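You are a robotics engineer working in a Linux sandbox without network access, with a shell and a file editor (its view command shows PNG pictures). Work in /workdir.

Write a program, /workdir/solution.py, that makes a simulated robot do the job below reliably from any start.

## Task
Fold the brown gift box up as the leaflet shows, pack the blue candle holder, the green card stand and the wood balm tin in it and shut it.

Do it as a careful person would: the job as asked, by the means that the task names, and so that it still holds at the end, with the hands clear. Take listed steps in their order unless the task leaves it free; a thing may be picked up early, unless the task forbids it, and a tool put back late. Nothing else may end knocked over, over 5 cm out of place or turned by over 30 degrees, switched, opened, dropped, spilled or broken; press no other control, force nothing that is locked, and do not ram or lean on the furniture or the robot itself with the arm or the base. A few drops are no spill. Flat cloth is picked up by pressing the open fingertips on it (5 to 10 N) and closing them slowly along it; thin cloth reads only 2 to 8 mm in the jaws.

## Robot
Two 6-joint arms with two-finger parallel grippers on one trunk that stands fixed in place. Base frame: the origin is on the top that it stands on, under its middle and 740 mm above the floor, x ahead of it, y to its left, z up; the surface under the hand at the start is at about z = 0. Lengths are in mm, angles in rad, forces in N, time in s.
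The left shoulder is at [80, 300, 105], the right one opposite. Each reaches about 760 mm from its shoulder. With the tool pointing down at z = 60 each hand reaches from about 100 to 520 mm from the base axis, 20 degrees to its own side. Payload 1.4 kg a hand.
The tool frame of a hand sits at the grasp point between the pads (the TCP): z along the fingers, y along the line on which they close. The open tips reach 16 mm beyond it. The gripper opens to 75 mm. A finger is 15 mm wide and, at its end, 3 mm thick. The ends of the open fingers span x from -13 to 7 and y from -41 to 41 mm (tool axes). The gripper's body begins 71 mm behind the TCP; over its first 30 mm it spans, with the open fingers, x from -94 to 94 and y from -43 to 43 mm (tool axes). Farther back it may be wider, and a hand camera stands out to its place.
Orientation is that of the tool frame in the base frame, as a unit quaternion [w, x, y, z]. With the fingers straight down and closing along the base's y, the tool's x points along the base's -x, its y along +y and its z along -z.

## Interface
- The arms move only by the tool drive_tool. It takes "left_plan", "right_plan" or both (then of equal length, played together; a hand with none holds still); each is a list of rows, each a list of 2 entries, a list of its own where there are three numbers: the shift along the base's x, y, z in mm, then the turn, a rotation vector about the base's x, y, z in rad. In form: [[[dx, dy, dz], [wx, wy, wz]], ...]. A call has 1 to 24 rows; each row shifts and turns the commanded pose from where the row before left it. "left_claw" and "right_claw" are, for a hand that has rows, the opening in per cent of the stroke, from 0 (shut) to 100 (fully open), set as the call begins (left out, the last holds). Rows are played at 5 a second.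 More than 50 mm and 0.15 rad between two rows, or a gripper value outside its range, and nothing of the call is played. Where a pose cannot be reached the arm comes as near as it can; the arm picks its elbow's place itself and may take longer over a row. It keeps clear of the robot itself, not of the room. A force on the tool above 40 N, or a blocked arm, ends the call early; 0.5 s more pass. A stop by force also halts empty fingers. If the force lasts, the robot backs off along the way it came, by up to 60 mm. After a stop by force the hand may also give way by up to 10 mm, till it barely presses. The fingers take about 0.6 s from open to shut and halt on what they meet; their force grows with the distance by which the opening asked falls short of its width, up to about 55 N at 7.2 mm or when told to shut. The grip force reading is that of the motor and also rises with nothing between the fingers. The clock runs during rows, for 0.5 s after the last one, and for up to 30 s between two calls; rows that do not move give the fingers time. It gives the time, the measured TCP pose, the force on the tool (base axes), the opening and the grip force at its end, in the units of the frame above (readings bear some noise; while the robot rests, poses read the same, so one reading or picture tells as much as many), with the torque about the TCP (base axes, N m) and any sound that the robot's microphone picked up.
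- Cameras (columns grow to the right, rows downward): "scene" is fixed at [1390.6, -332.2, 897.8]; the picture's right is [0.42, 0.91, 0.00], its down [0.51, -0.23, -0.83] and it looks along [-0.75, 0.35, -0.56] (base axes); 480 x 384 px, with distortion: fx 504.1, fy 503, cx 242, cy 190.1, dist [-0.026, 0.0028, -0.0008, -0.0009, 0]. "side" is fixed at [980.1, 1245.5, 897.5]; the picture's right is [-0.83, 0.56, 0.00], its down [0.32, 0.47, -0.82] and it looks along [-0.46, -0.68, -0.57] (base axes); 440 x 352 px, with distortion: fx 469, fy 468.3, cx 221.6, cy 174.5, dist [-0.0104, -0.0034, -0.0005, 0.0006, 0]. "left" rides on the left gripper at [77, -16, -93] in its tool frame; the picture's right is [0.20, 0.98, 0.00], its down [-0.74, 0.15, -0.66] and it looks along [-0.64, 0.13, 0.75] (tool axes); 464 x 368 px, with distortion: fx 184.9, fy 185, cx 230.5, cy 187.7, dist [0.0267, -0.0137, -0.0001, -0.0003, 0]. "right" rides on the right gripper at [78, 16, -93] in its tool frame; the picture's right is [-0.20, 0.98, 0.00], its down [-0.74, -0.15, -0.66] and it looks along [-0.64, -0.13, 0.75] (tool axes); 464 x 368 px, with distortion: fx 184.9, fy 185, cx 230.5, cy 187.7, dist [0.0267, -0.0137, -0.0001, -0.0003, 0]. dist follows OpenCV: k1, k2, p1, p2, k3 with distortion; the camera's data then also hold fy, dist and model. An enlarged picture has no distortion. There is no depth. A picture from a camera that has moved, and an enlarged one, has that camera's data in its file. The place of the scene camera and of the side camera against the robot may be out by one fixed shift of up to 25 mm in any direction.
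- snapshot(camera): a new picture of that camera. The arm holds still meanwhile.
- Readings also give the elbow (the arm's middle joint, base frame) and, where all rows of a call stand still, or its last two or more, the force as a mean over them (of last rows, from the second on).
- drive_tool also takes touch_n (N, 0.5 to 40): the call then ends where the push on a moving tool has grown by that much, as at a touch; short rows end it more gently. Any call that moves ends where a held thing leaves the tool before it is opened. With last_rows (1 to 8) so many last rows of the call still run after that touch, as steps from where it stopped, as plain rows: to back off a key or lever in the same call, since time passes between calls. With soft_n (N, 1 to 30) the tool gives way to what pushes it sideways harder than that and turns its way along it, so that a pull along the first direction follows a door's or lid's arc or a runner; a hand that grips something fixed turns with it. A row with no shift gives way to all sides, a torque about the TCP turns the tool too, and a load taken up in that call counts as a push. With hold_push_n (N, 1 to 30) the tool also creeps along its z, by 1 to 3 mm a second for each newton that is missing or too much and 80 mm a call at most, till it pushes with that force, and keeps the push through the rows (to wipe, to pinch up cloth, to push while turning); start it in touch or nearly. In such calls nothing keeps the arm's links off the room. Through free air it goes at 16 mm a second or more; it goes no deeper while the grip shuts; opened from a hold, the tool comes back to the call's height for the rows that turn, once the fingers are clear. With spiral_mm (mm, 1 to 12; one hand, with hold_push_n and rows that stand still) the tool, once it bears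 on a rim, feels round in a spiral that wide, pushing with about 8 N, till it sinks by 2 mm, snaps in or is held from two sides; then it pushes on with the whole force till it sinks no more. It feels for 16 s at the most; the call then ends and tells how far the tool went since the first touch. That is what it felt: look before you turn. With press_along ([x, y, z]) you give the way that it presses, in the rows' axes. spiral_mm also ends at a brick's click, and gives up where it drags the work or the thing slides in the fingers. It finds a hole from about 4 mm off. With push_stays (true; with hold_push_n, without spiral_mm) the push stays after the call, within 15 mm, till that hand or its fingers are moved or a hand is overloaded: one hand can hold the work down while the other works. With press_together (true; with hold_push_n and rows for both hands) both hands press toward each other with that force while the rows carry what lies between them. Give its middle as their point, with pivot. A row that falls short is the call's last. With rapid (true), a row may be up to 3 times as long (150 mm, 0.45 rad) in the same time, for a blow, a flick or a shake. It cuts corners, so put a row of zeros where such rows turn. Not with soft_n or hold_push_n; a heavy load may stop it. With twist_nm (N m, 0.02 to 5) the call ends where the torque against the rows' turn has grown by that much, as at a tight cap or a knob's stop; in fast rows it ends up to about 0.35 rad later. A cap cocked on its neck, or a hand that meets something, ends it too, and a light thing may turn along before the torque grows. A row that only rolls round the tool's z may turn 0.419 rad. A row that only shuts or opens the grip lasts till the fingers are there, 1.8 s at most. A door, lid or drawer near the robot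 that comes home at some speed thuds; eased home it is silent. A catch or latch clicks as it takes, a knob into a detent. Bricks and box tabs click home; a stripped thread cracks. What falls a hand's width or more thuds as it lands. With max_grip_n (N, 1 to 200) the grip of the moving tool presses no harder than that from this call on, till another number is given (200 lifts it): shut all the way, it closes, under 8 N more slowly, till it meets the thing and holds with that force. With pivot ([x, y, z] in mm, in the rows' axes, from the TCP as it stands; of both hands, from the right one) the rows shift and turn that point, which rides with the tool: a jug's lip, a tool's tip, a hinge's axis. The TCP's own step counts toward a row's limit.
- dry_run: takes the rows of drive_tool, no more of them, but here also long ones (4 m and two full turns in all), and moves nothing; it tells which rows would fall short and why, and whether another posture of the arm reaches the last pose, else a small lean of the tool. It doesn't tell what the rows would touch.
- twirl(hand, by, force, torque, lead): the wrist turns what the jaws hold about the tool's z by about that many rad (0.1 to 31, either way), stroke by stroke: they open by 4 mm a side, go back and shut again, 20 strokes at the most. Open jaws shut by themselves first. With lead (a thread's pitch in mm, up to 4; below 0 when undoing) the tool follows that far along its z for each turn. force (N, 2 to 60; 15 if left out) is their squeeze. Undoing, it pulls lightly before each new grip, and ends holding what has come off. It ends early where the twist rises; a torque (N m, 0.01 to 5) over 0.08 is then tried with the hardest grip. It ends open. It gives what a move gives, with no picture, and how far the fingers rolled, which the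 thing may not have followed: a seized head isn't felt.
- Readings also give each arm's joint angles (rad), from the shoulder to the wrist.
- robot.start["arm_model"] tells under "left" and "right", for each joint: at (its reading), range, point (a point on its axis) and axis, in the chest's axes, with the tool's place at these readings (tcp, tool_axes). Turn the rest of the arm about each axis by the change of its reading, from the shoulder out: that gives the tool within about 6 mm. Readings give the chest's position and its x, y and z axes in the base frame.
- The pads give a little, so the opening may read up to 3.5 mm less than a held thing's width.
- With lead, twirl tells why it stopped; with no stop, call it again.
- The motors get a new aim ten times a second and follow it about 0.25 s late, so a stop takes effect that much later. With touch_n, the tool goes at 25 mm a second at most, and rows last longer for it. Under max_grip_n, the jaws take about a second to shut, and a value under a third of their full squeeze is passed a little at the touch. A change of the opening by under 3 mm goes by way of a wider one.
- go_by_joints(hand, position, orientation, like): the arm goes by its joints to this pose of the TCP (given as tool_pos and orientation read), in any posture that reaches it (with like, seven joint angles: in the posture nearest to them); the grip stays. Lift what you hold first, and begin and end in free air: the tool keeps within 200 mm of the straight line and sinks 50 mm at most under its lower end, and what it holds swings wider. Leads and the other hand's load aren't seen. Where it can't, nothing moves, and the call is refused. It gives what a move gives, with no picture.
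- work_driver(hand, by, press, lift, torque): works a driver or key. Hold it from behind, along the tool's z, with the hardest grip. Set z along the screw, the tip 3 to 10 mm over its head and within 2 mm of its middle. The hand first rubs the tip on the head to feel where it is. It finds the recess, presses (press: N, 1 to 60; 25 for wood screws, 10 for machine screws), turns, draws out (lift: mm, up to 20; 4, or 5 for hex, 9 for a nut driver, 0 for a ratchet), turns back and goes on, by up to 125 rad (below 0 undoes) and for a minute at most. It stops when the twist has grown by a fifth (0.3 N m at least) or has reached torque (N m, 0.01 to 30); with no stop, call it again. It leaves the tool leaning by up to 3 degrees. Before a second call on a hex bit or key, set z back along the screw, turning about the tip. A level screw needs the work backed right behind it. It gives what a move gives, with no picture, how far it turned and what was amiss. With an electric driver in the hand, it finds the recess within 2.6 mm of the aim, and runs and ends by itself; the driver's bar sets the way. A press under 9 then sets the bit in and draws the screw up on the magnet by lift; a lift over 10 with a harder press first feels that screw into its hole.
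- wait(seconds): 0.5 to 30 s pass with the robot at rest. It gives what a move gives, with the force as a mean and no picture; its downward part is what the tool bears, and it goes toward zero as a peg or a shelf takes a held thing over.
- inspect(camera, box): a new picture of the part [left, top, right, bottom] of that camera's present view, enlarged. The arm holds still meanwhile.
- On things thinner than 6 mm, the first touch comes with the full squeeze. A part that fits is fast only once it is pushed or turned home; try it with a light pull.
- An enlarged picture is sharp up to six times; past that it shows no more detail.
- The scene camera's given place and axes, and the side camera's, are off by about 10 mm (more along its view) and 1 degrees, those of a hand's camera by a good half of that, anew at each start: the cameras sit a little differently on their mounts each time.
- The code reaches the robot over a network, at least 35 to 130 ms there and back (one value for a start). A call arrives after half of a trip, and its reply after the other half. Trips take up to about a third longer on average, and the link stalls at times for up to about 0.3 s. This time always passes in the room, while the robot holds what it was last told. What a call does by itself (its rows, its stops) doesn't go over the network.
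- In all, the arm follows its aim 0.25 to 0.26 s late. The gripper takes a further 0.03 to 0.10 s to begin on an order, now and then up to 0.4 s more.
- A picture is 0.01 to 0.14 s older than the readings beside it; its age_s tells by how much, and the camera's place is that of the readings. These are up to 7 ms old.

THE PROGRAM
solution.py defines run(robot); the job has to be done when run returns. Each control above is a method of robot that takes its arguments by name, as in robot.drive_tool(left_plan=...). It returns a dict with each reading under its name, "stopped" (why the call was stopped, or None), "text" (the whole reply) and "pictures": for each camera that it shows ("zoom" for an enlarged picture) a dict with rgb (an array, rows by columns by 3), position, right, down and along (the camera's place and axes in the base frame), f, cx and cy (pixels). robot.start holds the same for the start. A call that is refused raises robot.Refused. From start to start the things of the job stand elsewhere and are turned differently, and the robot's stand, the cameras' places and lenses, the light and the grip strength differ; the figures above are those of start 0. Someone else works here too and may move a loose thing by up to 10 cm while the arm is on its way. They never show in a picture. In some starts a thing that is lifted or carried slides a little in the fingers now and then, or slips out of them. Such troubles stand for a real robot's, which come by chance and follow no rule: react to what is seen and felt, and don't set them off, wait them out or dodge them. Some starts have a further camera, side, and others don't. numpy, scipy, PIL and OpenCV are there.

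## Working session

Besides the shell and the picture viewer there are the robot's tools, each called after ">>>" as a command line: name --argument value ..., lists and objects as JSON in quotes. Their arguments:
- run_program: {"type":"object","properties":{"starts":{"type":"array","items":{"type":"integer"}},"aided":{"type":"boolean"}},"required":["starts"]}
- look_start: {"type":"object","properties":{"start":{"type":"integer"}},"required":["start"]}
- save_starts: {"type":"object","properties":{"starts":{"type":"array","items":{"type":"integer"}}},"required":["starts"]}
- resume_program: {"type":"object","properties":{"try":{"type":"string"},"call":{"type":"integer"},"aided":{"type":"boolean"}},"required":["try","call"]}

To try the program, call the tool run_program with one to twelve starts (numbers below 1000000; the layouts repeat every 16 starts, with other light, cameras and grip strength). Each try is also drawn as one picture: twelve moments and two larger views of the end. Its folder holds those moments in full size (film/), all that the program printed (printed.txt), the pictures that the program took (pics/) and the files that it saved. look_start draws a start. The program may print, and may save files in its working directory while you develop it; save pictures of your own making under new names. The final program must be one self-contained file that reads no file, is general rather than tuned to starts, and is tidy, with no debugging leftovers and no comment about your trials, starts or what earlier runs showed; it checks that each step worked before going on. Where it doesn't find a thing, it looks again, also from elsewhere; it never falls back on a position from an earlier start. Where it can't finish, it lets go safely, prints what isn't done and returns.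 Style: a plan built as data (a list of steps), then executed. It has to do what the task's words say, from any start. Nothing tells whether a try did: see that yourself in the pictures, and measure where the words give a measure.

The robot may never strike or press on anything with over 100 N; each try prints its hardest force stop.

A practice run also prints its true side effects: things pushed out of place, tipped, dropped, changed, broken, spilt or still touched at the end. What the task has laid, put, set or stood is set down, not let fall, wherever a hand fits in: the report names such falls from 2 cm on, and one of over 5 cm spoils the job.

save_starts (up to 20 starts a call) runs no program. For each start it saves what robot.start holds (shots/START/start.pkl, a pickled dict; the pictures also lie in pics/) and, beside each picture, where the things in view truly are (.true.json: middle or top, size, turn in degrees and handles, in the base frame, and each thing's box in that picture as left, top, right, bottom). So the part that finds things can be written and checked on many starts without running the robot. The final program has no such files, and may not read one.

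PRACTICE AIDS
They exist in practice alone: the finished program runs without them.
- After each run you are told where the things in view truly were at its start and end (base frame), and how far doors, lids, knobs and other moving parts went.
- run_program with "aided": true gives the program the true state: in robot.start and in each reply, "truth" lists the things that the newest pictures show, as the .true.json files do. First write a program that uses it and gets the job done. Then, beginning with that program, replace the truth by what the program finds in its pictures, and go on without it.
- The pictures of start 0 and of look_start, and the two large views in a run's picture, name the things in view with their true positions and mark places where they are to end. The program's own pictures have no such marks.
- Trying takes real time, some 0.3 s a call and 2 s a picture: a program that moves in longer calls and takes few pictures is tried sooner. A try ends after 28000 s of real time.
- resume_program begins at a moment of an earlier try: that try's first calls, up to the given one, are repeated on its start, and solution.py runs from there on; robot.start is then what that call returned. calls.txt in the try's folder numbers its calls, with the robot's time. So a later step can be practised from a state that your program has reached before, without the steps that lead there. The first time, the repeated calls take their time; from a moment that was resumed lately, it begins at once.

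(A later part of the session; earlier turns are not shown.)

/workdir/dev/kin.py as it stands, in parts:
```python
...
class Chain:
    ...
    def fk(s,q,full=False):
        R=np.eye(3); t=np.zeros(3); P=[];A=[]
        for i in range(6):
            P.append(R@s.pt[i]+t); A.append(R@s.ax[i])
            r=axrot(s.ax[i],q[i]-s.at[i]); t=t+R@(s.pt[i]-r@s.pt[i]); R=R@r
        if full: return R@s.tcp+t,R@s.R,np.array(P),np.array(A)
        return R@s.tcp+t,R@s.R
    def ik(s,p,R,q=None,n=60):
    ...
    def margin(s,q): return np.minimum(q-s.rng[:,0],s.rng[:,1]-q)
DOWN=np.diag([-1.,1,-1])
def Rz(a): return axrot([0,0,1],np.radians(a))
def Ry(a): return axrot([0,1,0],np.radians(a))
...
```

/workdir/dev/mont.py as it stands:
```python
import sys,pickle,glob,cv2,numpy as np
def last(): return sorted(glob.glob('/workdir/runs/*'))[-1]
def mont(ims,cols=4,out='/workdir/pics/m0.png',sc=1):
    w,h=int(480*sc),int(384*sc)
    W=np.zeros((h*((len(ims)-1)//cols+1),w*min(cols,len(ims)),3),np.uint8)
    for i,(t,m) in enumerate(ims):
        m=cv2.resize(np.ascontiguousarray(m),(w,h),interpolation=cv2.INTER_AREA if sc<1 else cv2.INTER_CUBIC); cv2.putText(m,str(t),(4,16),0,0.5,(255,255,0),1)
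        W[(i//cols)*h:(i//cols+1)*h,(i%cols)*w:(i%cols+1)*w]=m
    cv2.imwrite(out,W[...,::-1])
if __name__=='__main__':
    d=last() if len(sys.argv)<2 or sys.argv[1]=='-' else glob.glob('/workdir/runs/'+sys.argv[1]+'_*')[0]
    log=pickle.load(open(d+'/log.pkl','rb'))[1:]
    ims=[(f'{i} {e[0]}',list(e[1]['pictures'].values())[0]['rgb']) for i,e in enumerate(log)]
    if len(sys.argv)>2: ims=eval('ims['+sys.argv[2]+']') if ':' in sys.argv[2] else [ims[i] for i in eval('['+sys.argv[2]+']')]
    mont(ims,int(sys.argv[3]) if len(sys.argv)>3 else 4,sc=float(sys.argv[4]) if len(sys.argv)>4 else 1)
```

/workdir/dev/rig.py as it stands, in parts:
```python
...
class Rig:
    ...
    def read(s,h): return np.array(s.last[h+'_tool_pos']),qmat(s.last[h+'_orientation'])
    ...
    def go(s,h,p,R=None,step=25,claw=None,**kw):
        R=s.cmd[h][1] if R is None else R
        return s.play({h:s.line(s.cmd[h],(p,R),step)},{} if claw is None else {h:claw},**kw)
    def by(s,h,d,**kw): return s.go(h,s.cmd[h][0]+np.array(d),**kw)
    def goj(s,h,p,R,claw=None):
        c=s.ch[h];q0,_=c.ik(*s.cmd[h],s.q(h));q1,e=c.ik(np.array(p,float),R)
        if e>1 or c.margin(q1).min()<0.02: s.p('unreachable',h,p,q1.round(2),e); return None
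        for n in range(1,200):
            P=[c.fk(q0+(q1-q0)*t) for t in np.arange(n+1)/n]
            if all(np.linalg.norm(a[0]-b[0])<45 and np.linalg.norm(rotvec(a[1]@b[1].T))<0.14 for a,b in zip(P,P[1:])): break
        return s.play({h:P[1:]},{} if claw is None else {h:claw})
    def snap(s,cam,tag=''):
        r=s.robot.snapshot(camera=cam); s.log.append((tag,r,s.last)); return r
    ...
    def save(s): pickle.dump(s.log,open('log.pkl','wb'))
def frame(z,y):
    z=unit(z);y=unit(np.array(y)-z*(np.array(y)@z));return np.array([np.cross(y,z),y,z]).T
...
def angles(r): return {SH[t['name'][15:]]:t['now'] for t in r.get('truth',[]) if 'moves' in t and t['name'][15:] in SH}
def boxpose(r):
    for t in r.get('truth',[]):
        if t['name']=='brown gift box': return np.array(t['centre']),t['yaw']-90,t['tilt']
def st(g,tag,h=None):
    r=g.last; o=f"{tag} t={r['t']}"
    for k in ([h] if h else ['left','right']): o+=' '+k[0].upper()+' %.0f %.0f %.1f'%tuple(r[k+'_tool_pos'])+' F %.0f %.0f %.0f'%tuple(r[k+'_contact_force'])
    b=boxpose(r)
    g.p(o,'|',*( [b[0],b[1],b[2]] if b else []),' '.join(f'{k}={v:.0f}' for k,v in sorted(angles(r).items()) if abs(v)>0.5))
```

```bash
cd /workdir; cat > an3.py <<'E'
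import sys; sys.path.insert(0,'dev')
from kin import *; import pickle
np.set_printoptions(precision=2,suppress=True,linewidth=200)
D=pickle.load(open('runs/010_start13/D.pkl','rb'));ch=Chain(pickle.load(open('runs/010_start13/log.pkl','rb'))[0][1],'left')
X=[];Y=[]
for (p,R),r in D:
    q=np.array(r['left_joint angles'])[J];qc,_=ch.ik(p,R,q);pp,RR,P,A=ch.fk(q,True)
    F=np.array(r.get('left_mean force',r['left_contact_force']))
    tau=np.cross(A,pp-P)@F/1000+A@np.array(r['left_wrist_torque'])
    X.append(q-qc);Y.append(tau);print(p,np.array(r['left_tool_pos']),F,np.degrees(q-qc)[:5].round(1),tau[:5])
X=np.array(X);Y=np.array(Y);print((X*Y).sum(0)/(X*X).sum(0))
E
python3 an3.py
```

```text
[400. 470.  28.] [399.4 470.1  29.4] [-0.03  0.19  1.28] [-0.  -0.3  0.1  0.   0.1] [-0.08 -0.48 -0.3   0.02  0.09]
[400. 470.  24.] [399.6 469.8  25.8] [0.11 0.16 0.86] [ 0.1 -0.4  0.   0.1  0.1] [-0.03 -0.36 -0.27 -0.05  0.05]
[400. 470.  20.] [399.7 470.3  21.4] [0.43 0.34 0.75] [-0.  -0.3  0.1  0.1  0.1] [-0.03 -0.28 -0.28 -0.07 -0.01]
[400. 470.  16.] [399.9 469.8  17.4] [0.12 0.21 0.95] [-0.  -0.3  0.1 -0.   0.1] [-0.06 -0.33 -0.22  0.02  0.02]
[400. 470.  12.] [399.9 470.2  15.2] [3.03 1.13 8.11] [-0.  -0.4 -0.2  0.4  0.1] [ 0.14 -3.21 -2.64 -0.46  0.07]
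[400. 470.   8.] [399.4 470.2  14.4] [ 3.37  1.   13.75] [-0.  -0.8 -0.3  0.8  0.1] [ 0.24 -5.32 -3.94 -0.36  0.11]
[400. 470.   4.] [399.2 470.   13.7] [ 3.02  0.55 18.79] [ 0.1 -1.1 -0.4  1.1  0.2] [ 0.29 -7.08 -4.82 -0.05  0.15]
[400. 476.   4.] [398.5 472.   13.4] [ 0.2  -2.61 18.17] [ 0.2 -1.2 -0.2  1.5 -0.3] [ 0.94 -6.57 -3.55  0.82 -0.18]
[400. 482.   4.] [398.4 473.2  13.5] [ 0.33 -3.9  16.76] [ 0.4 -1.  -0.4  2.1 -1.5] [ 1.39 -6.   -3.06  0.95 -0.38]
[400. 488.   4.] [398.3 474.   13.3] [ 0.82 -5.36 18.02] [ 0.4 -1.2 -0.2  2.4 -2.7] [ 1.99 -6.46 -3.24  1.07 -0.73]
[400. 494.   4.] [398.1 475.1  13.2] [ 0.61 -6.52 16.16] [ 0.5 -0.9 -0.5  3.3 -4.1] [ 2.35 -5.7  -2.58  1.25 -1.05]
[400. 500.   4.] [398.1 476.   13.3] [ 0.93 -7.88 15.08] [ 0.6 -1.  -0.3  3.7 -5.1] [ 2.87 -5.27 -2.21  1.33 -1.27]
[400. 494.   4.] [398.  474.6  13. ] [ 3.8  -2.98 19.31] [ 0.3 -1.2 -0.1  3.  -4.6] [ 1.67 -7.2  -4.49  0.37 -0.84]
[400. 488.   4.] [398.4 474.   13.2] [ 3.49 -2.18 18.38] [ 0.2 -1.1 -0.4  2.7 -3.5] [ 1.33 -6.92 -4.42  0.21 -0.62]
[400. 482.   4.] [398.7 473.   13.4] [ 3.36 -1.27 20.17] [ 0.2 -0.9 -0.6  2.3 -2.1] [ 1.03 -7.59 -4.91  0.18 -0.32]
[400. 476.   4.] [398.7 472.1  13.5] [ 2.9   0.04 20.19] [ 0.1 -1.2 -0.3  1.5 -0.9] [ 0.45 -7.59 -5.    0.09 -0.03]
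[400. 470.   4.] [399.2 470.5  13.2] [ 2.77  0.44 19.94] [-0.  -1.1 -0.4  1.1  0.2] [ 0.28 -7.5  -5.01  0.03  0.14]
[400. 464.   4.] [400.  468.   13.5] [ 2.29  1.7  19.11] [ 0.  -1.  -0.6  0.8  1.3] [-0.24 -7.19 -4.87 -0.04  0.4 ]
[400. 458.   4.] [400.  467.   13.5] [ 2.64  3.12 19.55] [-0.1 -1.1 -0.4  0.2  2.5] [-0.63 -7.41 -5.26 -0.26  0.71]
[400. 452.   4.] [400.1 466.   13.6] [ 0.09  3.55 17.1 ] [-0.2 -1.1 -0.4 -0.3  3.9] [-1.22 -6.4  -4.17  0.08  1.  ]
[400. 458.   4.] [400.  467.5  13.8] [-0.6   0.63 15.58] [ 0.1 -1.1 -0.6  0.3  3.2] [-0.34 -5.66 -3.25  0.51  0.55]
[400. 464.   4.] [399.3 469.4  13.8] [-0.58 -0.33 16.14] [ 0.2 -1.1 -0.5  0.7  2.2] [ 0.01 -5.85 -3.25  0.64  0.35]
[400. 470.   4.] [399.  470.6  13.5] [-0.24 -1.82 16.39] [ 0.2 -1.2 -0.3  1.   0.9] [ 0.61 -5.9  -3.18  0.75  0.01]
[406. 470.   4.] [400.1 469.7  13.7] [-1.41 -0.4  14.93] [ 0.1 -1.  -0.3  2.2  0.9] [-0.07 -5.32 -2.64  0.91  0.32]
[412. 470.   4.] [401.3 468.6  13.9] [-2.71 -0.55 13.72] [ 0.  -1.  -0.3  3.2  1.1] [-0.24 -4.75 -1.95  1.25  0.33]
[418. 470.   4.] [402.  468.3  13.9] [-4.04 -0.33 12.65] [-0.  -0.9 -0.1  4.2  1.5] [-0.53 -4.25 -1.34  1.55  0.43]
[424. 470.   4.] [402.7 468.1  14.1] [-5.75 -0.25 10.84] [-0.1 -0.9  0.2  5.   2. ] [-0.85 -3.46 -0.5   1.88  0.57]
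[430. 470.   4.] [403.7 467.8  14.5] [-7.75 -0.11  8.02] [-0.2 -0.6  0.2  6.2  2.4] [-1.32 -2.21  0.62  2.23  0.6 ]
[424. 470.   4.] [403.  468.2  14.2] [ 0.53  0.91 14.05] [ 0.1 -0.6 -0.2  5.4  2.4] [-0.16 -5.11 -2.82  0.68  0.48]
[418. 470.   4.] [401.7 469.6  14.3] [ 1.3   0.86 14.65] [ 0.1 -0.6 -0.6  4.6  2.4] [-0.05 -5.39 -3.21  0.47  0.37]
[412. 470.   4.] [400.7 470.2  14. ] [ 2.17  0.38 15.92] [ 0.  -0.7 -0.6  3.5  1.8] [ 0.24 -5.97 -3.79  0.24  0.26]
[406. 470.   4.] [399.7 470.4  13.6] [ 2.79  0.29 17.6 ] [ 0.2 -1.  -0.3  2.2  1.4] [ 0.42 -6.65 -4.42  0.05  0.2 ]
[400. 470.   4.] [399.1 470.5  13.6] [ 3.19 -0.08 19.38] [ 0.2 -1.1 -0.4  1.1  0.9] [ 0.55 -7.31 -4.95 -0.04  0.13]
[394. 470.   4.] [398.  470.9  13.2] [ 4.56 -0.99 20.99] [ 0.2 -1.2 -0.4  0.1  0.4] [ 1.11 -7.72 -5.42 -0.06 -0.05]
[388. 470.   4.] [395.7 470.8  12.8] [ 4.95 -0.83 21.3 ] [ 0.3 -1.3 -0.5 -0.6 -0.1] [ 1.12 -7.86 -5.7  -0.25 -0.09]
[382. 470.   4.] [394.1 470.7  12.7] [ 5.78 -1.54 21.2 ] [ 0.3 -1.2 -0.6 -1.3 -0.7] [ 1.52 -7.88 -5.94 -0.49 -0.28]
[388. 470.   4.] [396.7 471.1  13.3] [ 3.02 -0.66 21.27] [ 0.2 -1.3 -0.5 -0.8 -0.5] [ 0.73 -7.76 -5.24  0.09  0.05]
[394. 470.   4.] [398.1 470.9  13.4] [ 1.83 -0.5  18.44] [ 0.1 -1.1 -0.6  0.2  0.1] [ 0.45 -6.67 -4.23  0.35  0.16]
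[400. 470.   4.] [399.1 470.2  13.2] [ 0.01 -0.64 18.32] [-0.  -1.3 -0.1  0.9  0.2] [ 0.2  -6.7  -3.83  0.61  0.14]
[400. 470.  34.] [399.6 470.3  32.9] [ 0.46  0.09 -1.16] [ 0.1  0.1  0.1 -0.1  0.2] [ 0.05  0.36  0.09 -0.18  0.01]
[251.21 339.79 520.89  15.03  12.65   8.33]
```

```bash
cd /workdir
python3 - <<'E'
s=open('dev/rig.py').read()
s=s.replace("    def snap(s","""    def ff(s,h,p,R,F,at=(0,0,16)):
        c=s.ch[h];q,e=c.ik(np.array(p,float),R,s.q(h));pp,RR,P,A=c.fk(q,True)
        if e>1 or c.margin(q).min()<0.0: s.p('unreachable',h,p,q.round(2),e)
        return c.fk(q+np.cross(A,pp+RR@np.array(at)-P)@np.array(F)/1000/np.array([200,200,200,16,14,12]))
    def push(s,h,p,R,F,at=(0,0,16),**k): return s.go(h,*s.ff(h,p,R,F,at),**k)
    def snap(s""")
open('dev/rig.py','w').write(s)
E
cat > solution.py <<'E'
import sys; sys.path.insert(0,'/workdir/dev')
from rig import *
def run(robot):
    g=Rig(robot); c,a,_=boxpose(robot.start); c[2]=0; B=Rz(a)
    W=lambda *p:c+B@np.array(p,float)
    g.go('left',W(0,45,40),B@DOWN,claw=100)
    g.go('left',W(0,45,5),step=5,touch_n=6); L=g.read('left')
    t=np.radians(42)
    z=B@np.array([0,np.sin(t),-np.cos(t)]); R=frame(z,B@[0,1,0])
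    tip=np.array([-2,-37.5,16.])
    g.goj('right',W(0,-150,40)-R@tip,R,claw=100)
    g.go('right',W(0,-150,-15)-R@tip,step=5,touch_n=4)
    p=g.read('right')[0]
    g.push('left',*L,B@[0,-2,-25])
    for i in range(6):
        g.push('right',p+B@[0,4*i,0],R,B@[0,2+i*.6,-2],tip); st(g,'in')
    g.log.append(('z',robot.inspect(camera='right',box=[130,130,230,210])))
    p=g.read('right')[0]
    for th in (2,4,7,10,15,20,30,40,50):
        f=5 if th<12 else 2
        th=np.radians(th)
        g.push('right',p+B@[0,50*(1-np.cos(th)),50*np.sin(th)],R,B@[0,f,1],tip); st(g,'up')
        g.log.append(('z',robot.inspect(camera='right',box=[130,130,230,210])))
    g.snap('right')
    g.by('right',B@[0,-50,0]); st(g,'off');g.snap('right')
    g.last=robot.wait(seconds=10); st(g,'off')
    g.save()
E
```

```text
(no output)
```

>>> run_program --starts '[16]' --aided true

```text
start 16: the program ran to its end; ended at 36 s after 34 calls; force stops 0; side effects: carton is still touched; picture: runs/011_start16/film.png
truly, at the start (base frame, mm): brown gift box middle [383.0, 250.0, 2.0], turned 94.0 degrees; blue candle holder middle [334.0, -29.0, 14.0], turned 89.0 degrees; brown gift box inside top [381.0, 250.0, 3.0], turned 94.0 degrees; green card stand middle [419.0, -31.0, 14.0], turned 89.0 degrees; wood balm tin middle [504.0, -33.0, 14.0], turned 89.0 degrees; folded green t-shirt middle [455.0, -245.0, 31.0], turned 91.0 degrees; folded green t-shirt middle [445.0, -249.0, 10.0], turned 89.0 degrees; brown gift box right side middle [375.0, 361.0, 2.0], turned to 0.0 degrees (shut 90.0, open 0.0); brown gift box front wall middle [489.0, 258.0, 2.0], turned to -0.0 degrees (shut 90.0, open 0.0); brown gift box right front ear middle [482.0,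 368.0, 2.0], turned to -0.0 degrees (shut 90.0, open 0.0); brown gift box wall top middle [517.0, 260.0, 2.0], turned to -0.0 degrees (shut 90.0, open 0.0); brown gift box back wall middle [277.0, 243.0, 2.0], turned to -0.0 degrees (shut 90.0, open 0.0); brown gift box right back ear middle [270.0, 353.0, 2.0], turned to 0.0 degrees (shut 90.0, open 0.0); brown gift box inner wall middle [544.0, 261.0, 2.0], turned to 0.0 degrees (shut 90.0, open 0.0); brown gift box left side middle [391.0, 139.0, 2.0], turned to 0.0 degrees (shut 90.0, open 0.0); blue t-shirt middle [208.0, -283.0, 31.0], its own corners (two of the hem, then the upper outer ends) [[285.0, -276.0, 1.0], [213.0, -286.0, 1.0], [157.0, -182.0, 1.0], [262.0, -358.0, 1.0]], the middle of its top edge [123.0, -259.0, 5.0], 20% lying open
truly, at the end (base frame, mm): brown gift box middle [383.0, 250.0, 2.0], turned 94.0 degrees; blue candle holder middle [334.0, -29.0, 14.0], turned 89.0 degrees; brown gift box inside top [381.0, 250.0, 3.0], turned 94.0 degrees; green card stand middle [419.0, -31.0, 14.0], turned 89.0 degrees; wood balm tin middle [504.0, -33.0, 14.0], turned 89.0 degrees; brown gift box right side middle [375.0, 361.0, 2.0], turned to 0.2 degrees (shut 90.0, open 0.0); brown gift box left side middle [391.0, 139.0, 2.0], turned to -0.0 degrees (shut 90.0, open 0.0); brown gift box back wall middle [277.0, 243.0, 2.0], turned to 0.1 degrees (shut 90.0, open 0.0); brown gift box front wall middle [489.0, 258.0, 2.0], turned to 0.0 degrees (shut 90.0, open 0.0); brown gift box right back ear middle [270.0, 353.0, 2.0], turned to 0.1 degrees (shut 90.0, open 0.0); brown gift box right front ear middle [482.0, 369.0, 2.0], turned to 0.0 degrees (shut 90.0, open 0.0); brown gift box left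 back ear middle [285.0, 132.0, 2.0], turned to 0.0 degrees (shut 90.0, open 0.0); brown gift box left front ear middle [498.0, 147.0, 2.0], turned to -0.0 degrees (shut 90.0, open 0.0); brown gift box wall top middle [517.0, 260.0, 2.0], turned to -0.0 degrees (shut 90.0, open 0.0); grey order tray middle [419.0, -31.0, 6.0], turned 89.0 degrees; brown gift box inner wall middle [544.0, 262.0, 2.0], turned to -0.0 degrees (shut 90.0, open 0.0)
truly, parts that move: brown gift box right side turns from 90 (shut) to 0 (open) degrees: 0 at the start, 0 to 0.2 on the way, 0.2 at the end; brown gift box front wall turns from 90 (shut) to 0 (open) degrees: -0 at the start, -0 to -0 on the way, 0 at the end; brown gift box right front ear turns from 90 (shut) to 0 (open) degrees: -0 at the start, -0 to -0 on the way, 0 at the end; brown gift box wall top turns from 90 (shut) to 0 (open) degrees: -0 at the start, -0 to -0 on the way, -0 at the end; brown gift box back wall turns from 90 (shut) to 0 (open) degrees: -0 at the start, -0 to 0.1 on the way, 0.1 at the end; brown gift box right back ear turns from 90 (shut) to 0 (open) degrees: 0 at the start, 0 to 0.1 on the way, 0.1 at the end; brown gift box inner wall turns from 90 (shut) to 0 (open) degrees: 0 at the start, 0 to 0 on the way, -0 at the end; brown gift box left side turns from 90 (shut) to 0 (open) degrees: 0 at the start, 0 to 0 on the way, -0 at the end
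```

```bash
cd /workdir; grep -v 'force on the tool ch' runs/011*/out.txt; python3 dev/mont.py - 0: 6 .6
```

```text
in t=10.4 L 376 295 13.7 F 2 -1 29 R 390 119 40.0 F -3 -4 1 | [383. 250.   2.] 4.0 0 
in t=11.2 L 376 295 13.7 F 1 -1 29 R 390 122 40.0 F -2 -5 4 | [383. 250.   2.] 4.0 0 
in t=12.1 L 376 295 13.7 F 2 -2 29 R 389 128 40.6 F -0 -0 1 | [383. 250.   2.] 4.0 0 
in t=13.0 L 376 295 13.7 F 1 -2 29 R 388 133 40.4 F -4 -5 2 | [383. 250.   2.] 4.0 0 
in t=13.8 L 376 295 13.7 F 1 -2 29 R 388 136 41.2 F 3 -2 4 | [383. 250.   2.] 4.0 0 
in t=14.7 L 376 295 13.7 F 1 -2 29 R 388 137 40.5 F -2 -8 3 | [383. 250.   2.] 4.0 0 
up t=15.7 L 376 295 13.7 F 1 -2 29 R 387 138 42.5 F 3 -4 -0 | [383. 250.   2.] 4.0 0 
up t=16.6 L 376 295 13.7 F 1 -2 29 R 387 142 47.1 F -2 -2 -0 | [383. 250.   2.] 4.0 0 
up t=17.6 L 376 295 13.6 F 1 -2 30 R 389 148 54.2 F -1 -2 -0 | [383. 250.   2.] 4.0 0 
up t=18.6 L 376 295 13.6 F 1 -2 28 R 389 148 55.8 F -1 0 -2 | [383. 250.   2.] 4.0 0 
up t=19.5 L 376 295 13.6 F 2 -1 29 R 388 144 57.7 F 1 2 -0 | [383. 250.   2.] 4.0 0 
up t=20.5 L 376 295 13.6 F 2 -2 29 R 388 145 61.1 F -2 -2 -1 | [383. 250.   2.] 4.0 0 
up t=21.5 L 376 295 13.6 F 1 -2 29 R 388 149 71.5 F 0 -0 0 | [383. 250.   2.] 4.0 0 
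up t=22.4 L 376 295 13.6 F 1 -2 30 R 387 154 79.1 F -3 -3 -1 | [383. 250.   2.] 4.0 0 
up t=23.6 L 376 295 13.6 F 2 -1 29 R 387 160 84.6 F -4 -5 -2 | [383. 250.   2.] 4.0 0 
off t=24.8 L 376 295 13.6 F 1 -1 29 R 391 110 81.5 F 4 3 1 | [383. 250.   2.] 4.0 0 
off t=35.6 L 376 295 13.6 F 1 -1 29 R 391 109 81.5 F 2 2 -0 | [383. 250.   2.] 4.0 0 
```

View /workdir/pics/m0.png

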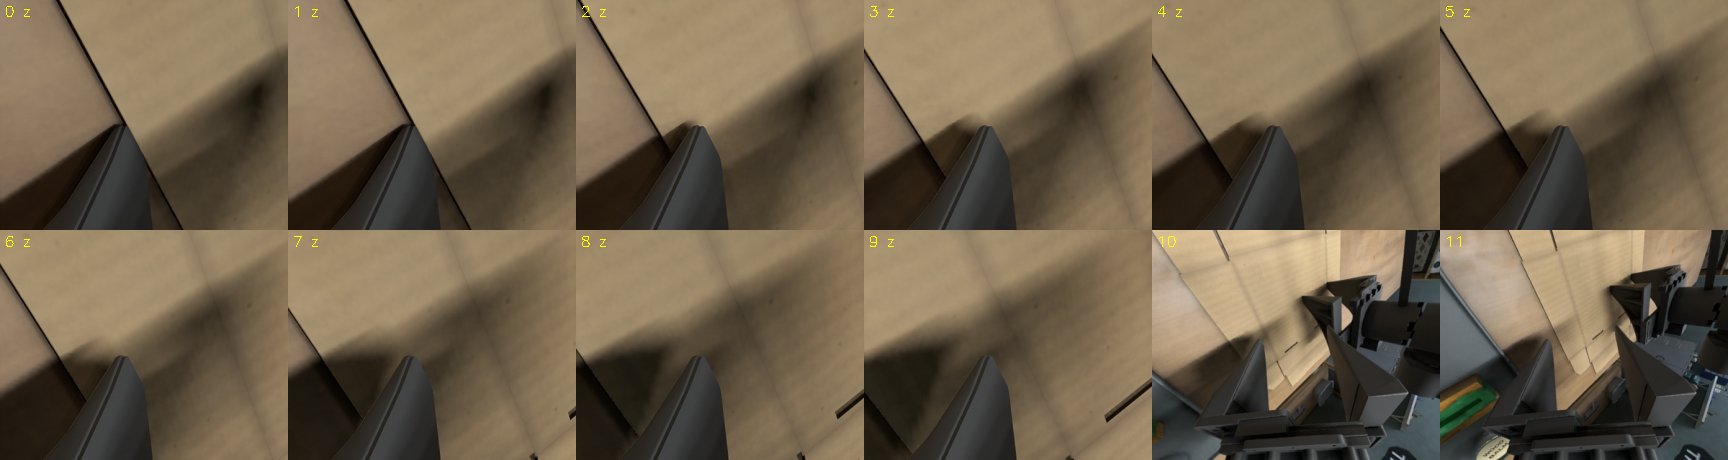

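```bash
cd /workdir; cat > solution.py <<'E'
import sys; sys.path.insert(0,'/workdir/dev')
from rig import *
def run(robot):
    g=Rig(robot); c,a,_=boxpose(robot.start); c[2]=0; B=Rz(a)
    W=lambda *p:c+B@np.array(p,float)
    R=Rz(55)@Ry(-35)@DOWN
    g.goj('right',W(0,-65,50),R,claw=100)
    g.go('right',W(0,-65,0),step=5,touch_n=6); L=g.read('right')
    for t,f in ((22,4),(12,4),(22,8),(12,8),(4,8)):
        t=np.radians(t)
        z=B@np.array([0,-np.sin(t),-np.cos(t)]); R=frame(z,B@[0,1,0])
        tip=np.array([-2,37.5,16.])
        g.go('left',W(0,148,22)-R@tip,R,claw=100)
        g.go('left',W(0,148,-15)-R@tip,step=5,touch_n=4)
        p=g.read('left')[0]; g.p('---',t,f)
        g.push('right',*L,B@[0,2,-20])
        for i in (1,3,5):
            g.push('left',p+B@[0,-3*i,0],R,B@[0,-f*i/5-1,-2],tip,step=5); st(g,'in')
        g.log.append(('z',robot.inspect(camera='left',box=[230,130,330,210])))
        p=g.read('left')[0]
        for th in (2,4,7,12):
            th=np.radians(th)
            g.push('left',p+B@[0,-50*(1-np.cos(th)),50*np.sin(th)],R,B@[0,-f,1],tip); st(g,'up','left')
        g.log.append(('z',robot.inspect(camera='left',box=[230,130,330,210])))
        if angles(g.last).get('sP',0)>4:
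            for th in (20,30,40,50):
                th=np.radians(th)
                g.push('left',p+B@[0,-50*(1-np.cos(th))-3,45*np.sin(th)],R,B@[0,-1,1],tip); st(g,'up','left')
            g.snap('left');g.snap('right')
            g.by('left',B@[0,40,0]); st(g,'off');g.snap('right')
            g.last=robot.wait(seconds=10); st(g,'off')
            break
        g.by('left',B@[0,20,10])
    g.save()
E
```

```text
(no output)
```

>>> run_program --starts '[16]' --aided true

```text
start 16: the program ran to its end; ended at 70 s after 67 calls; force stops 0; side effects: carton is still touched; picture: runs/012_start16/film.png
truly, at the start (base frame, mm): brown gift box middle [383.0, 250.0, 2.0], turned 94.0 degrees; blue candle holder middle [334.0, -29.0, 14.0], turned 89.0 degrees; brown gift box inside top [381.0, 250.0, 3.0], turned 94.0 degrees; green card stand middle [419.0, -31.0, 14.0], turned 89.0 degrees; wood balm tin middle [504.0, -33.0, 14.0], turned 89.0 degrees; folded green t-shirt middle [455.0, -245.0, 31.0], turned 91.0 degrees; folded green t-shirt middle [445.0, -249.0, 10.0], turned 89.0 degrees; brown gift box right side middle [375.0, 361.0, 2.0], turned to 0.0 degrees (shut 90.0, open 0.0); brown gift box front wall middle [489.0, 258.0, 2.0], turned to -0.0 degrees (shut 90.0, open 0.0); brown gift box right front ear middle [482.0, 368.0, 2.0], turned to -0.0 degrees (shut 90.0, open 0.0); brown gift box wall top middle [517.0, 260.0, 2.0], turned to -0.0 degrees (shut 90.0, open 0.0); brown gift box back wall middle [277.0, 243.0, 2.0], turned to -0.0 degrees (shut 90.0, open 0.0); brown gift box right back ear middle [270.0, 353.0, 2.0], turned to 0.0 degrees (shut 90.0, open 0.0); brown gift box inner wall middle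 [544.0, 261.0, 2.0], turned to 0.0 degrees (shut 90.0, open 0.0); brown gift box left side middle [391.0, 139.0, 2.0], turned to 0.0 degrees (shut 90.0, open 0.0); blue t-shirt middle [208.0, -283.0, 31.0], its own corners (two of the hem, then the upper outer ends) [[285.0, -276.0, 1.0], [213.0, -286.0, 1.0], [157.0, -182.0, 1.0], [262.0, -358.0, 1.0]], the middle of its top edge [123.0, -259.0, 5.0], 20% lying open
truly, at the end (base frame, mm): brown gift box middle [386.0, 255.0, 2.0], turned 95.0 degrees; blue candle holder middle [334.0, -29.0, 14.0], turned 89.0 degrees; brown gift box inside top [385.0, 254.0, 3.0], turned 95.0 degrees; green card stand middle [419.0, -31.0, 14.0], turned 89.0 degrees; wood balm tin middle [504.0, -33.0, 14.0], turned 89.0 degrees; brown gift box right side middle [378.0, 365.0, 2.0], turned to 0.0 degrees (shut 90.0, open 0.0); brown gift box left side middle [395.0, 144.0, 2.0], turned to 0.1 degrees (shut 90.0, open 0.0); brown gift box front wall middle [492.0, 263.0, 2.0], turned to 0.0 degrees (shut 90.0, open 0.0); brown gift box right back ear middle [272.0, 357.0, 2.0], turned to 0.1 degrees (shut 90.0, open 0.0); brown gift box left front ear middle [502.0, 153.0, 2.0], turned to 0.0 degrees (shut 90.0, open 0.0); brown gift box right front ear middle [485.0, 374.0, 2.0], turned to 0.0 degrees (shut 90.0, open 0.0); brown gift box back wall middle [281.0, 246.0, 2.0], turned to 0.1 degrees (shut 90.0, open 0.0); brown gift box left back ear middle [290.0, 136.0, 2.0], turned to 0.1 degrees (shut 90.0, open 0.0); brown gift box wall top middle [520.0, 265.0, 2.0], turned to -0.0 degrees (shut 90.0, open 0.0); brown gift box inner wall middle [548.0, 268.0, 2.0], turned to -0.0 degrees (shut 90.0, open 0.0); brown gift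 box right lid wing middle [169.0, 338.0, 2.0], turned to -0.0 degrees (shut 90.0, open 0.0)
truly, parts that move: brown gift box right side turns from 90 (shut) to 0 (open) degrees: 0 at the start, 0 to 0.7 on the way, 0 at the end; brown gift box front wall turns from 90 (shut) to 0 (open) degrees: -0 at the start, -0 to -0 on the way, 0 at the end; brown gift box right front ear turns from 90 (shut) to 0 (open) degrees: -0 at the start, -0 to -0 on the way, 0 at the end; brown gift box wall top turns from 90 (shut) to 0 (open) degrees: -0 at the start, -0 to -0 on the way, -0 at the end; brown gift box back wall turns from 90 (shut) to 0 (open) degrees: -0 at the start, -0 to 0.1 on the way, 0.1 at the end; brown gift box right back ear turns from 90 (shut) to 0 (open) degrees: 0 at the start, 0 to 0.1 on the way, 0.1 at the end; brown gift box inner wall turns from 90 (shut) to 0 (open) degrees: 0 at the start, 0 to 0 on the way, -0 at the end; brown gift box left side turns from 90 (shut) to 0 (open) degrees: 0 at the start, 0 to 0.1 on the way, 0.1 at the end
```

```bash
cd /workdir; grep -v 'force on the tool ch' runs/012*/out.txt; python3 dev/mont.py - 0: 6 .6
```

```text
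--- 0.3839724354387525 4
in t=11.6 L 373 366 30.7 F 2 4 8 R 381 181 8.7 F -3 -4 26 | [384. 252.   2.] 4.0 0 
in t=12.8 L 373 363 29.7 F 0 6 9 R 381 181 8.7 F -3 -4 25 | [384. 252.   2.] 4.0 0 
in t=14.0 L 374 352 30.9 F 0 5 7 R 381 181 8.7 F -3 -2 26 | [384. 252.   2.] 4.0 0 
up t=15.0 L 374 351 31.3 F -0 4 -1 | [384. 252.   2.] 4.0 0 
up t=15.8 L 375 350 32.2 F -0 4 -2 | [384. 252.   2.] 4.0 0 
up t=16.7 L 373 342 38.2 F 0 1 -1 | [384. 252.   2.] 4.0 0 
up t=17.5 L 373 340 42.4 F -1 0 -2 | [384. 252.   2.] 4.0 0 
--- 0.20943951023931956 4
in t=23.8 L 374 358 24.8 F 2 3 3 R 382 184 6.1 F -2 -3 35 | [385. 253.   2.] 4.0 0 
in t=25.0 L 375 350 25.5 F 1 1 2 R 382 184 6.1 F -3 -5 35 | [385. 253.   2.] 4.0 0 
in t=26.2 L 375 348 24.6 F 2 6 3 R 382 184 6.1 F -3 -4 36 | [385. 253.   2.] 4.0 0 
up t=27.2 L 375 349 25.2 F -0 5 -1 | [385. 253.   2.] 4.0 0 
up t=28.1 L 375 349 26.3 F -0 4 -1 | [385. 253.   2.] 4.0 0 
up t=28.9 L 375 340 31.8 F -2 0 -0 | [385. 253.   2.] 4.0 0 
up t=29.7 L 375 338 35.4 F 0 0 0 | [385. 253.   2.] 4.0 0 
--- 0.3839724354387525 8
in t=35.9 L 374 364 31.0 F 1 0 3 R 385 189 5.9 F -3 -3 35 | [386. 254.   2.] 4.0 0 
in t=37.3 L 374 354 31.7 F 0 3 3 R 385 189 5.8 F -2 -4 34 | [386. 254.   2.] 4.0 0 
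in t=38.8 L 374 352 31.1 F 2 10 8 R 385 189 5.8 F -3 -3 33 | [386. 254.   2.] 4.0 0 
up t=39.7 L 374 351 31.3 F -1 10 1 | [386. 254.   2.] 4.0 0 
up t=40.6 L 375 350 32.9 F -1 9 2 | [386. 254.   2.] 4.0 0 
up t=41.4 L 373 333 41.4 F -0 0 -1 | [386. 254.   2.] 4.0 0 
up t=42.2 L 373 329 47.5 F 0 1 -1 | [386. 254.   2.] 4.0 0 
--- 0.20943951023931956 8
in t=49.1 L 374 360 24.4 F -2 1 3 R 390 195 5.9 F -1 1 30 | [386. 254.   2.] 4.0 0 
in t=50.6 L 375 351 25.2 F -0 4 2 R 390 195 5.9 F -0 -1 31 | [386. 254.   2.] 4.0 0 
in t=52.1 L 375 348 24.3 F 2 11 5 R 390 195 5.9 F -0 -1 30 | [386. 254.   2.] 4.0 0 
up t=53.1 L 375 349 25.3 F -2 6 -1 | [386. 254.   2.] 4.0 0 
up t=53.9 L 375 348 27.1 F 4 7 2 | [386. 254.   2.] 4.0 0 
up t=54.7 L 373 328 33.1 F 1 0 -2 | [386. 254.   2.] 4.0 0 
up t=55.6 L 374 327 37.5 F -0 1 -2 | [386. 254.   2.] 4.0 0 
--- 0.06981317007977318 8
in t=62.4 L 373 358 19.9 F -1 3 4 R 395 204 6.2 F 0 0 22 | [387. 255.   2.] 5.0 0 
in t=63.8 L 374 349 20.4 F -1 5 1 R 395 204 6.2 F 0 1 24 | [387. 255.   2.] 5.0 0 
in t=65.2 L 374 347 19.3 F -4 9 1 R 395 204 6.2 F -1 -0 25 | [387. 255.   2.] 5.0 0 
up t=66.4 L 374 347 20.5 F -1 8 -2 | [387. 255.   2.] 5.0 0 sP=1
up t=67.2 L 375 346 22.4 F -3 8 1 | [387. 255.   2.] 5.0 0 
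up t=68.1 L 375 326 26.4 F -1 1 -1 | [387. 255.   2.] 5.0 0 
up t=68.9 L 375 324 31.3 F 0 0 -1 | [387. 255.   2.] 5.0 0 
```

View /workdir/pics/m0.png

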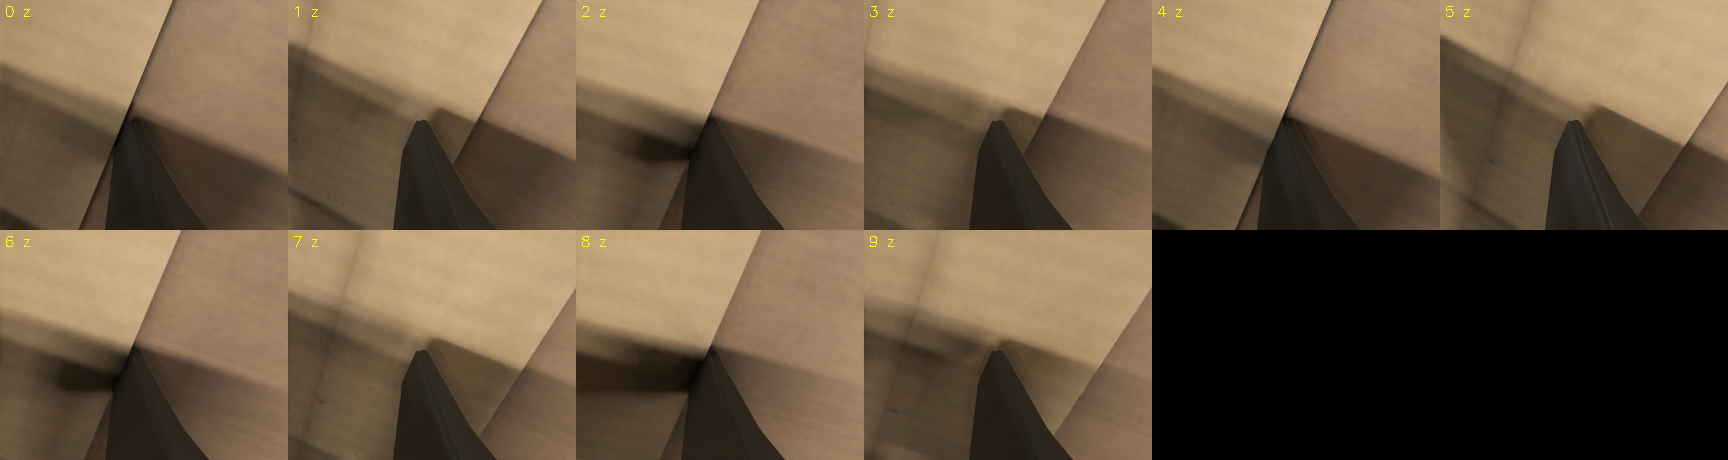

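```bash
cd /workdir; cat > solution.py <<'E'
import sys; sys.path.insert(0,'/workdir/dev')
from rig import *
def run(robot):
    g=Rig(robot); c,a,_=boxpose(robot.start); c[2]=0; B=Rz(a)
    W=lambda *p:c+B@np.array(p,float)
    g.go('left',W(0,110,40),B@Rz(-90)@DOWN,claw=100)
    g.go('left',W(0,110,5),step=5,touch_n=6); L=g.read('left')
    for t,f,fast in ((72,6,0),(62,6,0),(62,12,0),(62,6,1),(48,6,1)):
        t=np.radians(t)
        z=B@np.array([0,np.sin(t),-np.cos(t)]); R=frame(z,B@[0,1,0])
        tip=np.array([-2,-15,16.])
        g.goj('right',W(0,-148,22)-R@tip,R,claw=40)
        g.go('right',W(0,-148,-15)-R@tip,step=5,touch_n=4)
        p=g.read('right')[0]; g.p('---',t,f,(p+R@tip)[2])
        g.push('left',*L,B@[0,-2,-20])
        for i in (2,4,5):
            g.push('right',p+B@[0,3*i,0],R,B@[0,f*i/5+1,-4],tip,step=5); st(g,'in','right')
        g.log.append(('z',robot.inspect(camera='right',box=[170,140,250,204])))
        p=g.read('right')[0]
        for h in ((1.5,3,6,10) if not fast else (20,)):
            g.push('right',p+B@[0,0,h],R,B@[0,f,1],tip,step=50); st(g,'up','right')
        g.log.append(('z',robot.inspect(camera='right',box=[170,140,250,204])))
        g.by('right',B@[0,-40,10]); st(g,'off')
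    g.save()
E
```

```text
(no output)
```

>>> run_program --starts '[9]' --aided true

```text
start 9: the program ran to its end; ended at 58 s after 61 calls; force stops 0; side effects: carton right side is still touched; picture: runs/013_start9/film.png
truly, at the start (base frame, mm): brown gift box middle [350.0, 282.0, 2.0], turned 101.0 degrees; blue candle holder middle [333.0, -25.0, 14.0], turned 96.0 degrees; brown gift box inside top [349.0, 282.0, 3.0], turned 101.0 degrees; green card stand middle [417.0, -16.0, 14.0], turned 96.0 degrees; wood balm tin middle [502.0, -8.0, 14.0], turned 96.0 degrees; folded green t-shirt middle [455.0, -245.0, 31.0], turned 91.0 degrees; brown gift box front wall middle [455.0, 302.0, 2.0], turned to -0.0 degrees (shut 90.0, open 0.0); folded green t-shirt middle [445.0, -249.0, 10.0], turned 89.0 degrees; brown gift box wall top middle [482.0, 307.0, 2.0], turned to -0.0 degrees (shut 90.0, open 0.0); brown gift box inner wall middle [509.0, 312.0, 2.0], turned to 0.0 degrees (shut 90.0, open 0.0); brown gift box right side middle [330.0, 391.0, 2.0], turned to 0.0 degrees (shut 90.0, open 0.0); brown gift box right front ear middle [435.0, 411.0, 2.0], turned to -0.0 degrees (shut 90.0, open 0.0); brown gift box left side middle [371.0, 173.0, 2.0], turned to 0.0 degrees (shut 90.0, open 0.0); brown gift box left front ear middle [476.0, 193.0, 2.0], turned to -0.0 degrees (shut 90.0, open 0.0); brown gift box back wall middle [246.0, 262.0, 2.0], turned to -0.0 degrees (shut 90.0, open 0.0); blue t-shirt middle [208.0, -283.0, 31.0], its own corners (two of the hem, then the upper outer ends) [[285.0, -276.0, 1.0], [213.0, -286.0, 1.0], [157.0, -182.0, 1.0], [262.0, -358.0, 1.0]], the middle of its top edge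 [123.0, -259.0, 5.0], 20% lying open
truly, at the end (base frame, mm): brown gift box middle [347.0, 290.0, 2.0], turned 98.0 degrees; blue candle holder middle [329.0, -12.0, 14.0], turned 98.0 degrees; brown gift box inside top [345.0, 289.0, 3.0], turned 98.0 degrees; green card stand middle [413.0, 0.0, 14.0], turned 99.0 degrees; wood balm tin middle [497.0, 13.0, 14.0], turned 98.0 degrees; brown gift box right side middle [331.0, 400.0, 1.0], turned to -0.0 degrees (shut 90.0, open 0.0); brown gift box left side middle [363.0, 180.0, 2.0], turned to 1.1 degrees (shut 90.0, open 0.0); brown gift box right back ear middle [226.0, 384.0, 2.0], turned to 0.1 degrees (shut 90.0, open 0.0); brown gift box right front ear middle [437.0, 415.0, 2.0], turned to 0.2 degrees (shut 90.0, open 0.0); brown gift box left front ear middle [469.0, 195.0, 2.0], turned to -0.0 degrees (shut 90.0, open 0.0); brown gift box left back ear middle [258.0, 165.0, 2.0], turned to -0.0 degrees (shut 90.0, open 0.0); grey order tray middle [413.0, 1.0, 6.0], turned 98.0 degrees; brown gift box front wall middle [452.0, 305.0, 2.0], turned to 0.6 degrees (shut 90.0, open 0.0); brown gift box back wall middle [242.0, 274.0, 2.0], turned to 0.0 degrees (shut 90.0, open 0.0); brown gift box wall top middle [480.0, 309.0, 2.0], turned to -0.0 degrees (shut 90.0, open 0.0); brown gift box inner wall middle [507.0, 313.0, 2.0], turned to -0.0 degrees (shut 90.0, open 0.0)
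truly, parts that move: brown gift box front wall turns from 90 (shut) to 0 (open) degrees: -0 at the start, -0 to 0.6 on the way, 0.6 at the end; brown gift box wall top turns from 90 (shut) to 0 (open) degrees: -0 at the start, -0 to -0 on the way, -0 at the end; brown gift box inner wall turns from 90 (shut) to 0 (open) degrees: 0 at the start, 0 to 0 on the way, -0 at the end; brown gift box right side turns from 90 (shut) to 0 (open) degrees: 0 at the start, -0.1 to 5 on the way, -0 at the end; brown gift box right front ear turns from 90 (shut) to 0 (open) degrees: -0 at the start, -0 to 0.2 on the way, 0.2 at the end; brown gift box left side turns from 90 (shut) to 0 (open) degrees: 0 at the start, -0.1 to 1.7 on the way, 1.1 at the end; brown gift box left front ear turns from 90 (shut) to 0 (open) degrees: -0 at the start, -0 to 0.1 on the way, -0 at the end; brown gift box back wall turns from 90 (shut) to 0 (open) degrees: -0 at the start, -0 to 1.6 on the way, 0 at the end
```

```bash
cd /workdir; grep -v 'force on the tool ch' runs/013*/out.txt; python3 dev/mont.py - 0: 6 .6
```

```text
--- 1.2566370614359172 6 11.889880345573538
in t=12.2 R 376 134 27.0 F -3 -3 4 | [350. 282.   2.] 11.0 0 
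in t=13.2 R 373 141 28.0 F 1 -2 4 | [350. 282.   2.] 11.0 0 
in t=13.9 R 371 146 28.0 F 0 -1 4 | [350. 282.   2.] 11.0 0 
up t=14.8 R 366 150 32.2 F 2 1 -2 | [350. 282.   2.] 11.0 0 
up t=15.5 R 367 150 33.9 F 2 2 -1 | [350. 282.   2.] 11.0 0 
up t=16.3 R 367 150 38.1 F -2 -2 0 | [350. 282.   2.] 11.0 0 
up t=17.3 R 368 149 40.4 F 0 -0 -2 | [350. 282.   2.] 11.0 0 
off t=18.3 L 327 388 16.5 F -3 1 24 R 376 112 52.9 F 1 0 -2 | [350. 282.   2.] 11.0 0 
--- 1.0821041362364843 6 4.144241102541841
in t=23.1 R 375 134 22.0 F 1 -5 5 | [350. 282.   2.] 11.0 0 
in t=24.0 R 373 141 22.2 F -0 -6 5 | [350. 282.   2.] 11.0 0 
in t=24.8 R 372 144 22.6 F -2 -11 5 | [350. 282.   2.] 11.0 0 
up t=25.6 R 372 145 25.3 F 2 -7 -1 | [350. 282.   2.] 10.0 0 
up t=26.4 R 372 145 25.6 F 1 -7 -2 | [350. 283.   2.] 10.0 0 
up t=27.1 R 372 145 28.6 F 1 -6 -3 | [350. 283.   3.] 10.0 1 sP=1
up t=28.0 R 372 145 32.3 F 1 -6 -2 | [350. 283.   4.] 10.0 2 sM=1 sP=2
off t=29.0 L 326 388 14.7 F -3 1 27 R 378 112 47.6 F 4 3 -1 | [350. 283.   2.] 10.0 0 sM=1
--- 1.0821041362364843 12 3.2442411025418423
in t=33.5 R 375 136 22.0 F -2 -4 4 | [349. 283.   2.] 10.0 0 sM=1
in t=34.7 R 372 145 23.0 F -0 -8 3 | [349. 283.   2.] 10.0 0 sM=1
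in t=35.6 R 371 146 23.2 F 4 -14 6 | [349. 283.   2.] 10.0 0 sM=1
up t=36.5 R 366 150 25.9 F 5 -10 -1 | [347. 287.   2.] 9.0 0 sM=1
up t=37.2 R 366 150 27.4 F 2 -9 -2 | [347. 287.   2.] 8.0 0 sM=1
up t=38.0 R 366 150 29.7 F 1 -10 -1 | [347. 288.   3.] 8.0 1 sM=1 sP=1
up t=38.8 R 366 150 33.1 F 0 -12 -2 | [347. 288.   4.] 8.0 2 bw=1 sM=1 sP=2
off t=39.8 L 326 391 13.9 F -3 1 30 R 373 121 56.2 F 3 2 -1 | [347. 288.   2.] 8.0 0 sM=1
--- 1.0821041362364843 6 4.344241102541844
in t=44.9 R 377 135 22.0 F -3 -7 4 | [347. 289.   2.] 8.0 0 sM=1
in t=45.8 R 375 143 22.5 F -2 -4 2 | [347. 289.   2.] 8.0 0 sM=1
in t=46.6 R 374 148 22.5 F 1 -4 4 | [347. 289.   2.] 8.0 0 sM=1
up t=47.4 R 372 151 41.9 F 1 -6 -1 | [347. 289.   8.] 8.0 4 bw=1 sM=2 sP=4
off t=48.4 L 326 391 14.0 F -2 3 26 R 378 118 57.3 F -0 -0 -1 | [347. 289.   2.] 8.0 0 sM=1
--- 0.8377580409572782 6 3.446737916097355
in t=53.6 R 375 138 23.9 F 5 -5 8 | [347. 290.   2.] 8.0 0 sM=1
in t=54.8 R 373 148 23.9 F -2 -5 1 | [347. 290.   2.] 8.0 0 sM=1
in t=55.7 R 371 154 24.6 F -2 -5 1 | [347. 290.   2.] 8.0 0 sM=1
up t=56.5 R 370 156 46.0 F -1 -7 -1 | [347. 290.   9.] 8.0 5 bw=2 fw=1 sM=2 sP=5
off t=57.5 L 326 392 14.1 F -4 2 26 R 377 125 64.4 F 3 2 -0 | [347. 290.   2.] 8.0 0 fw=1 sM=1
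```

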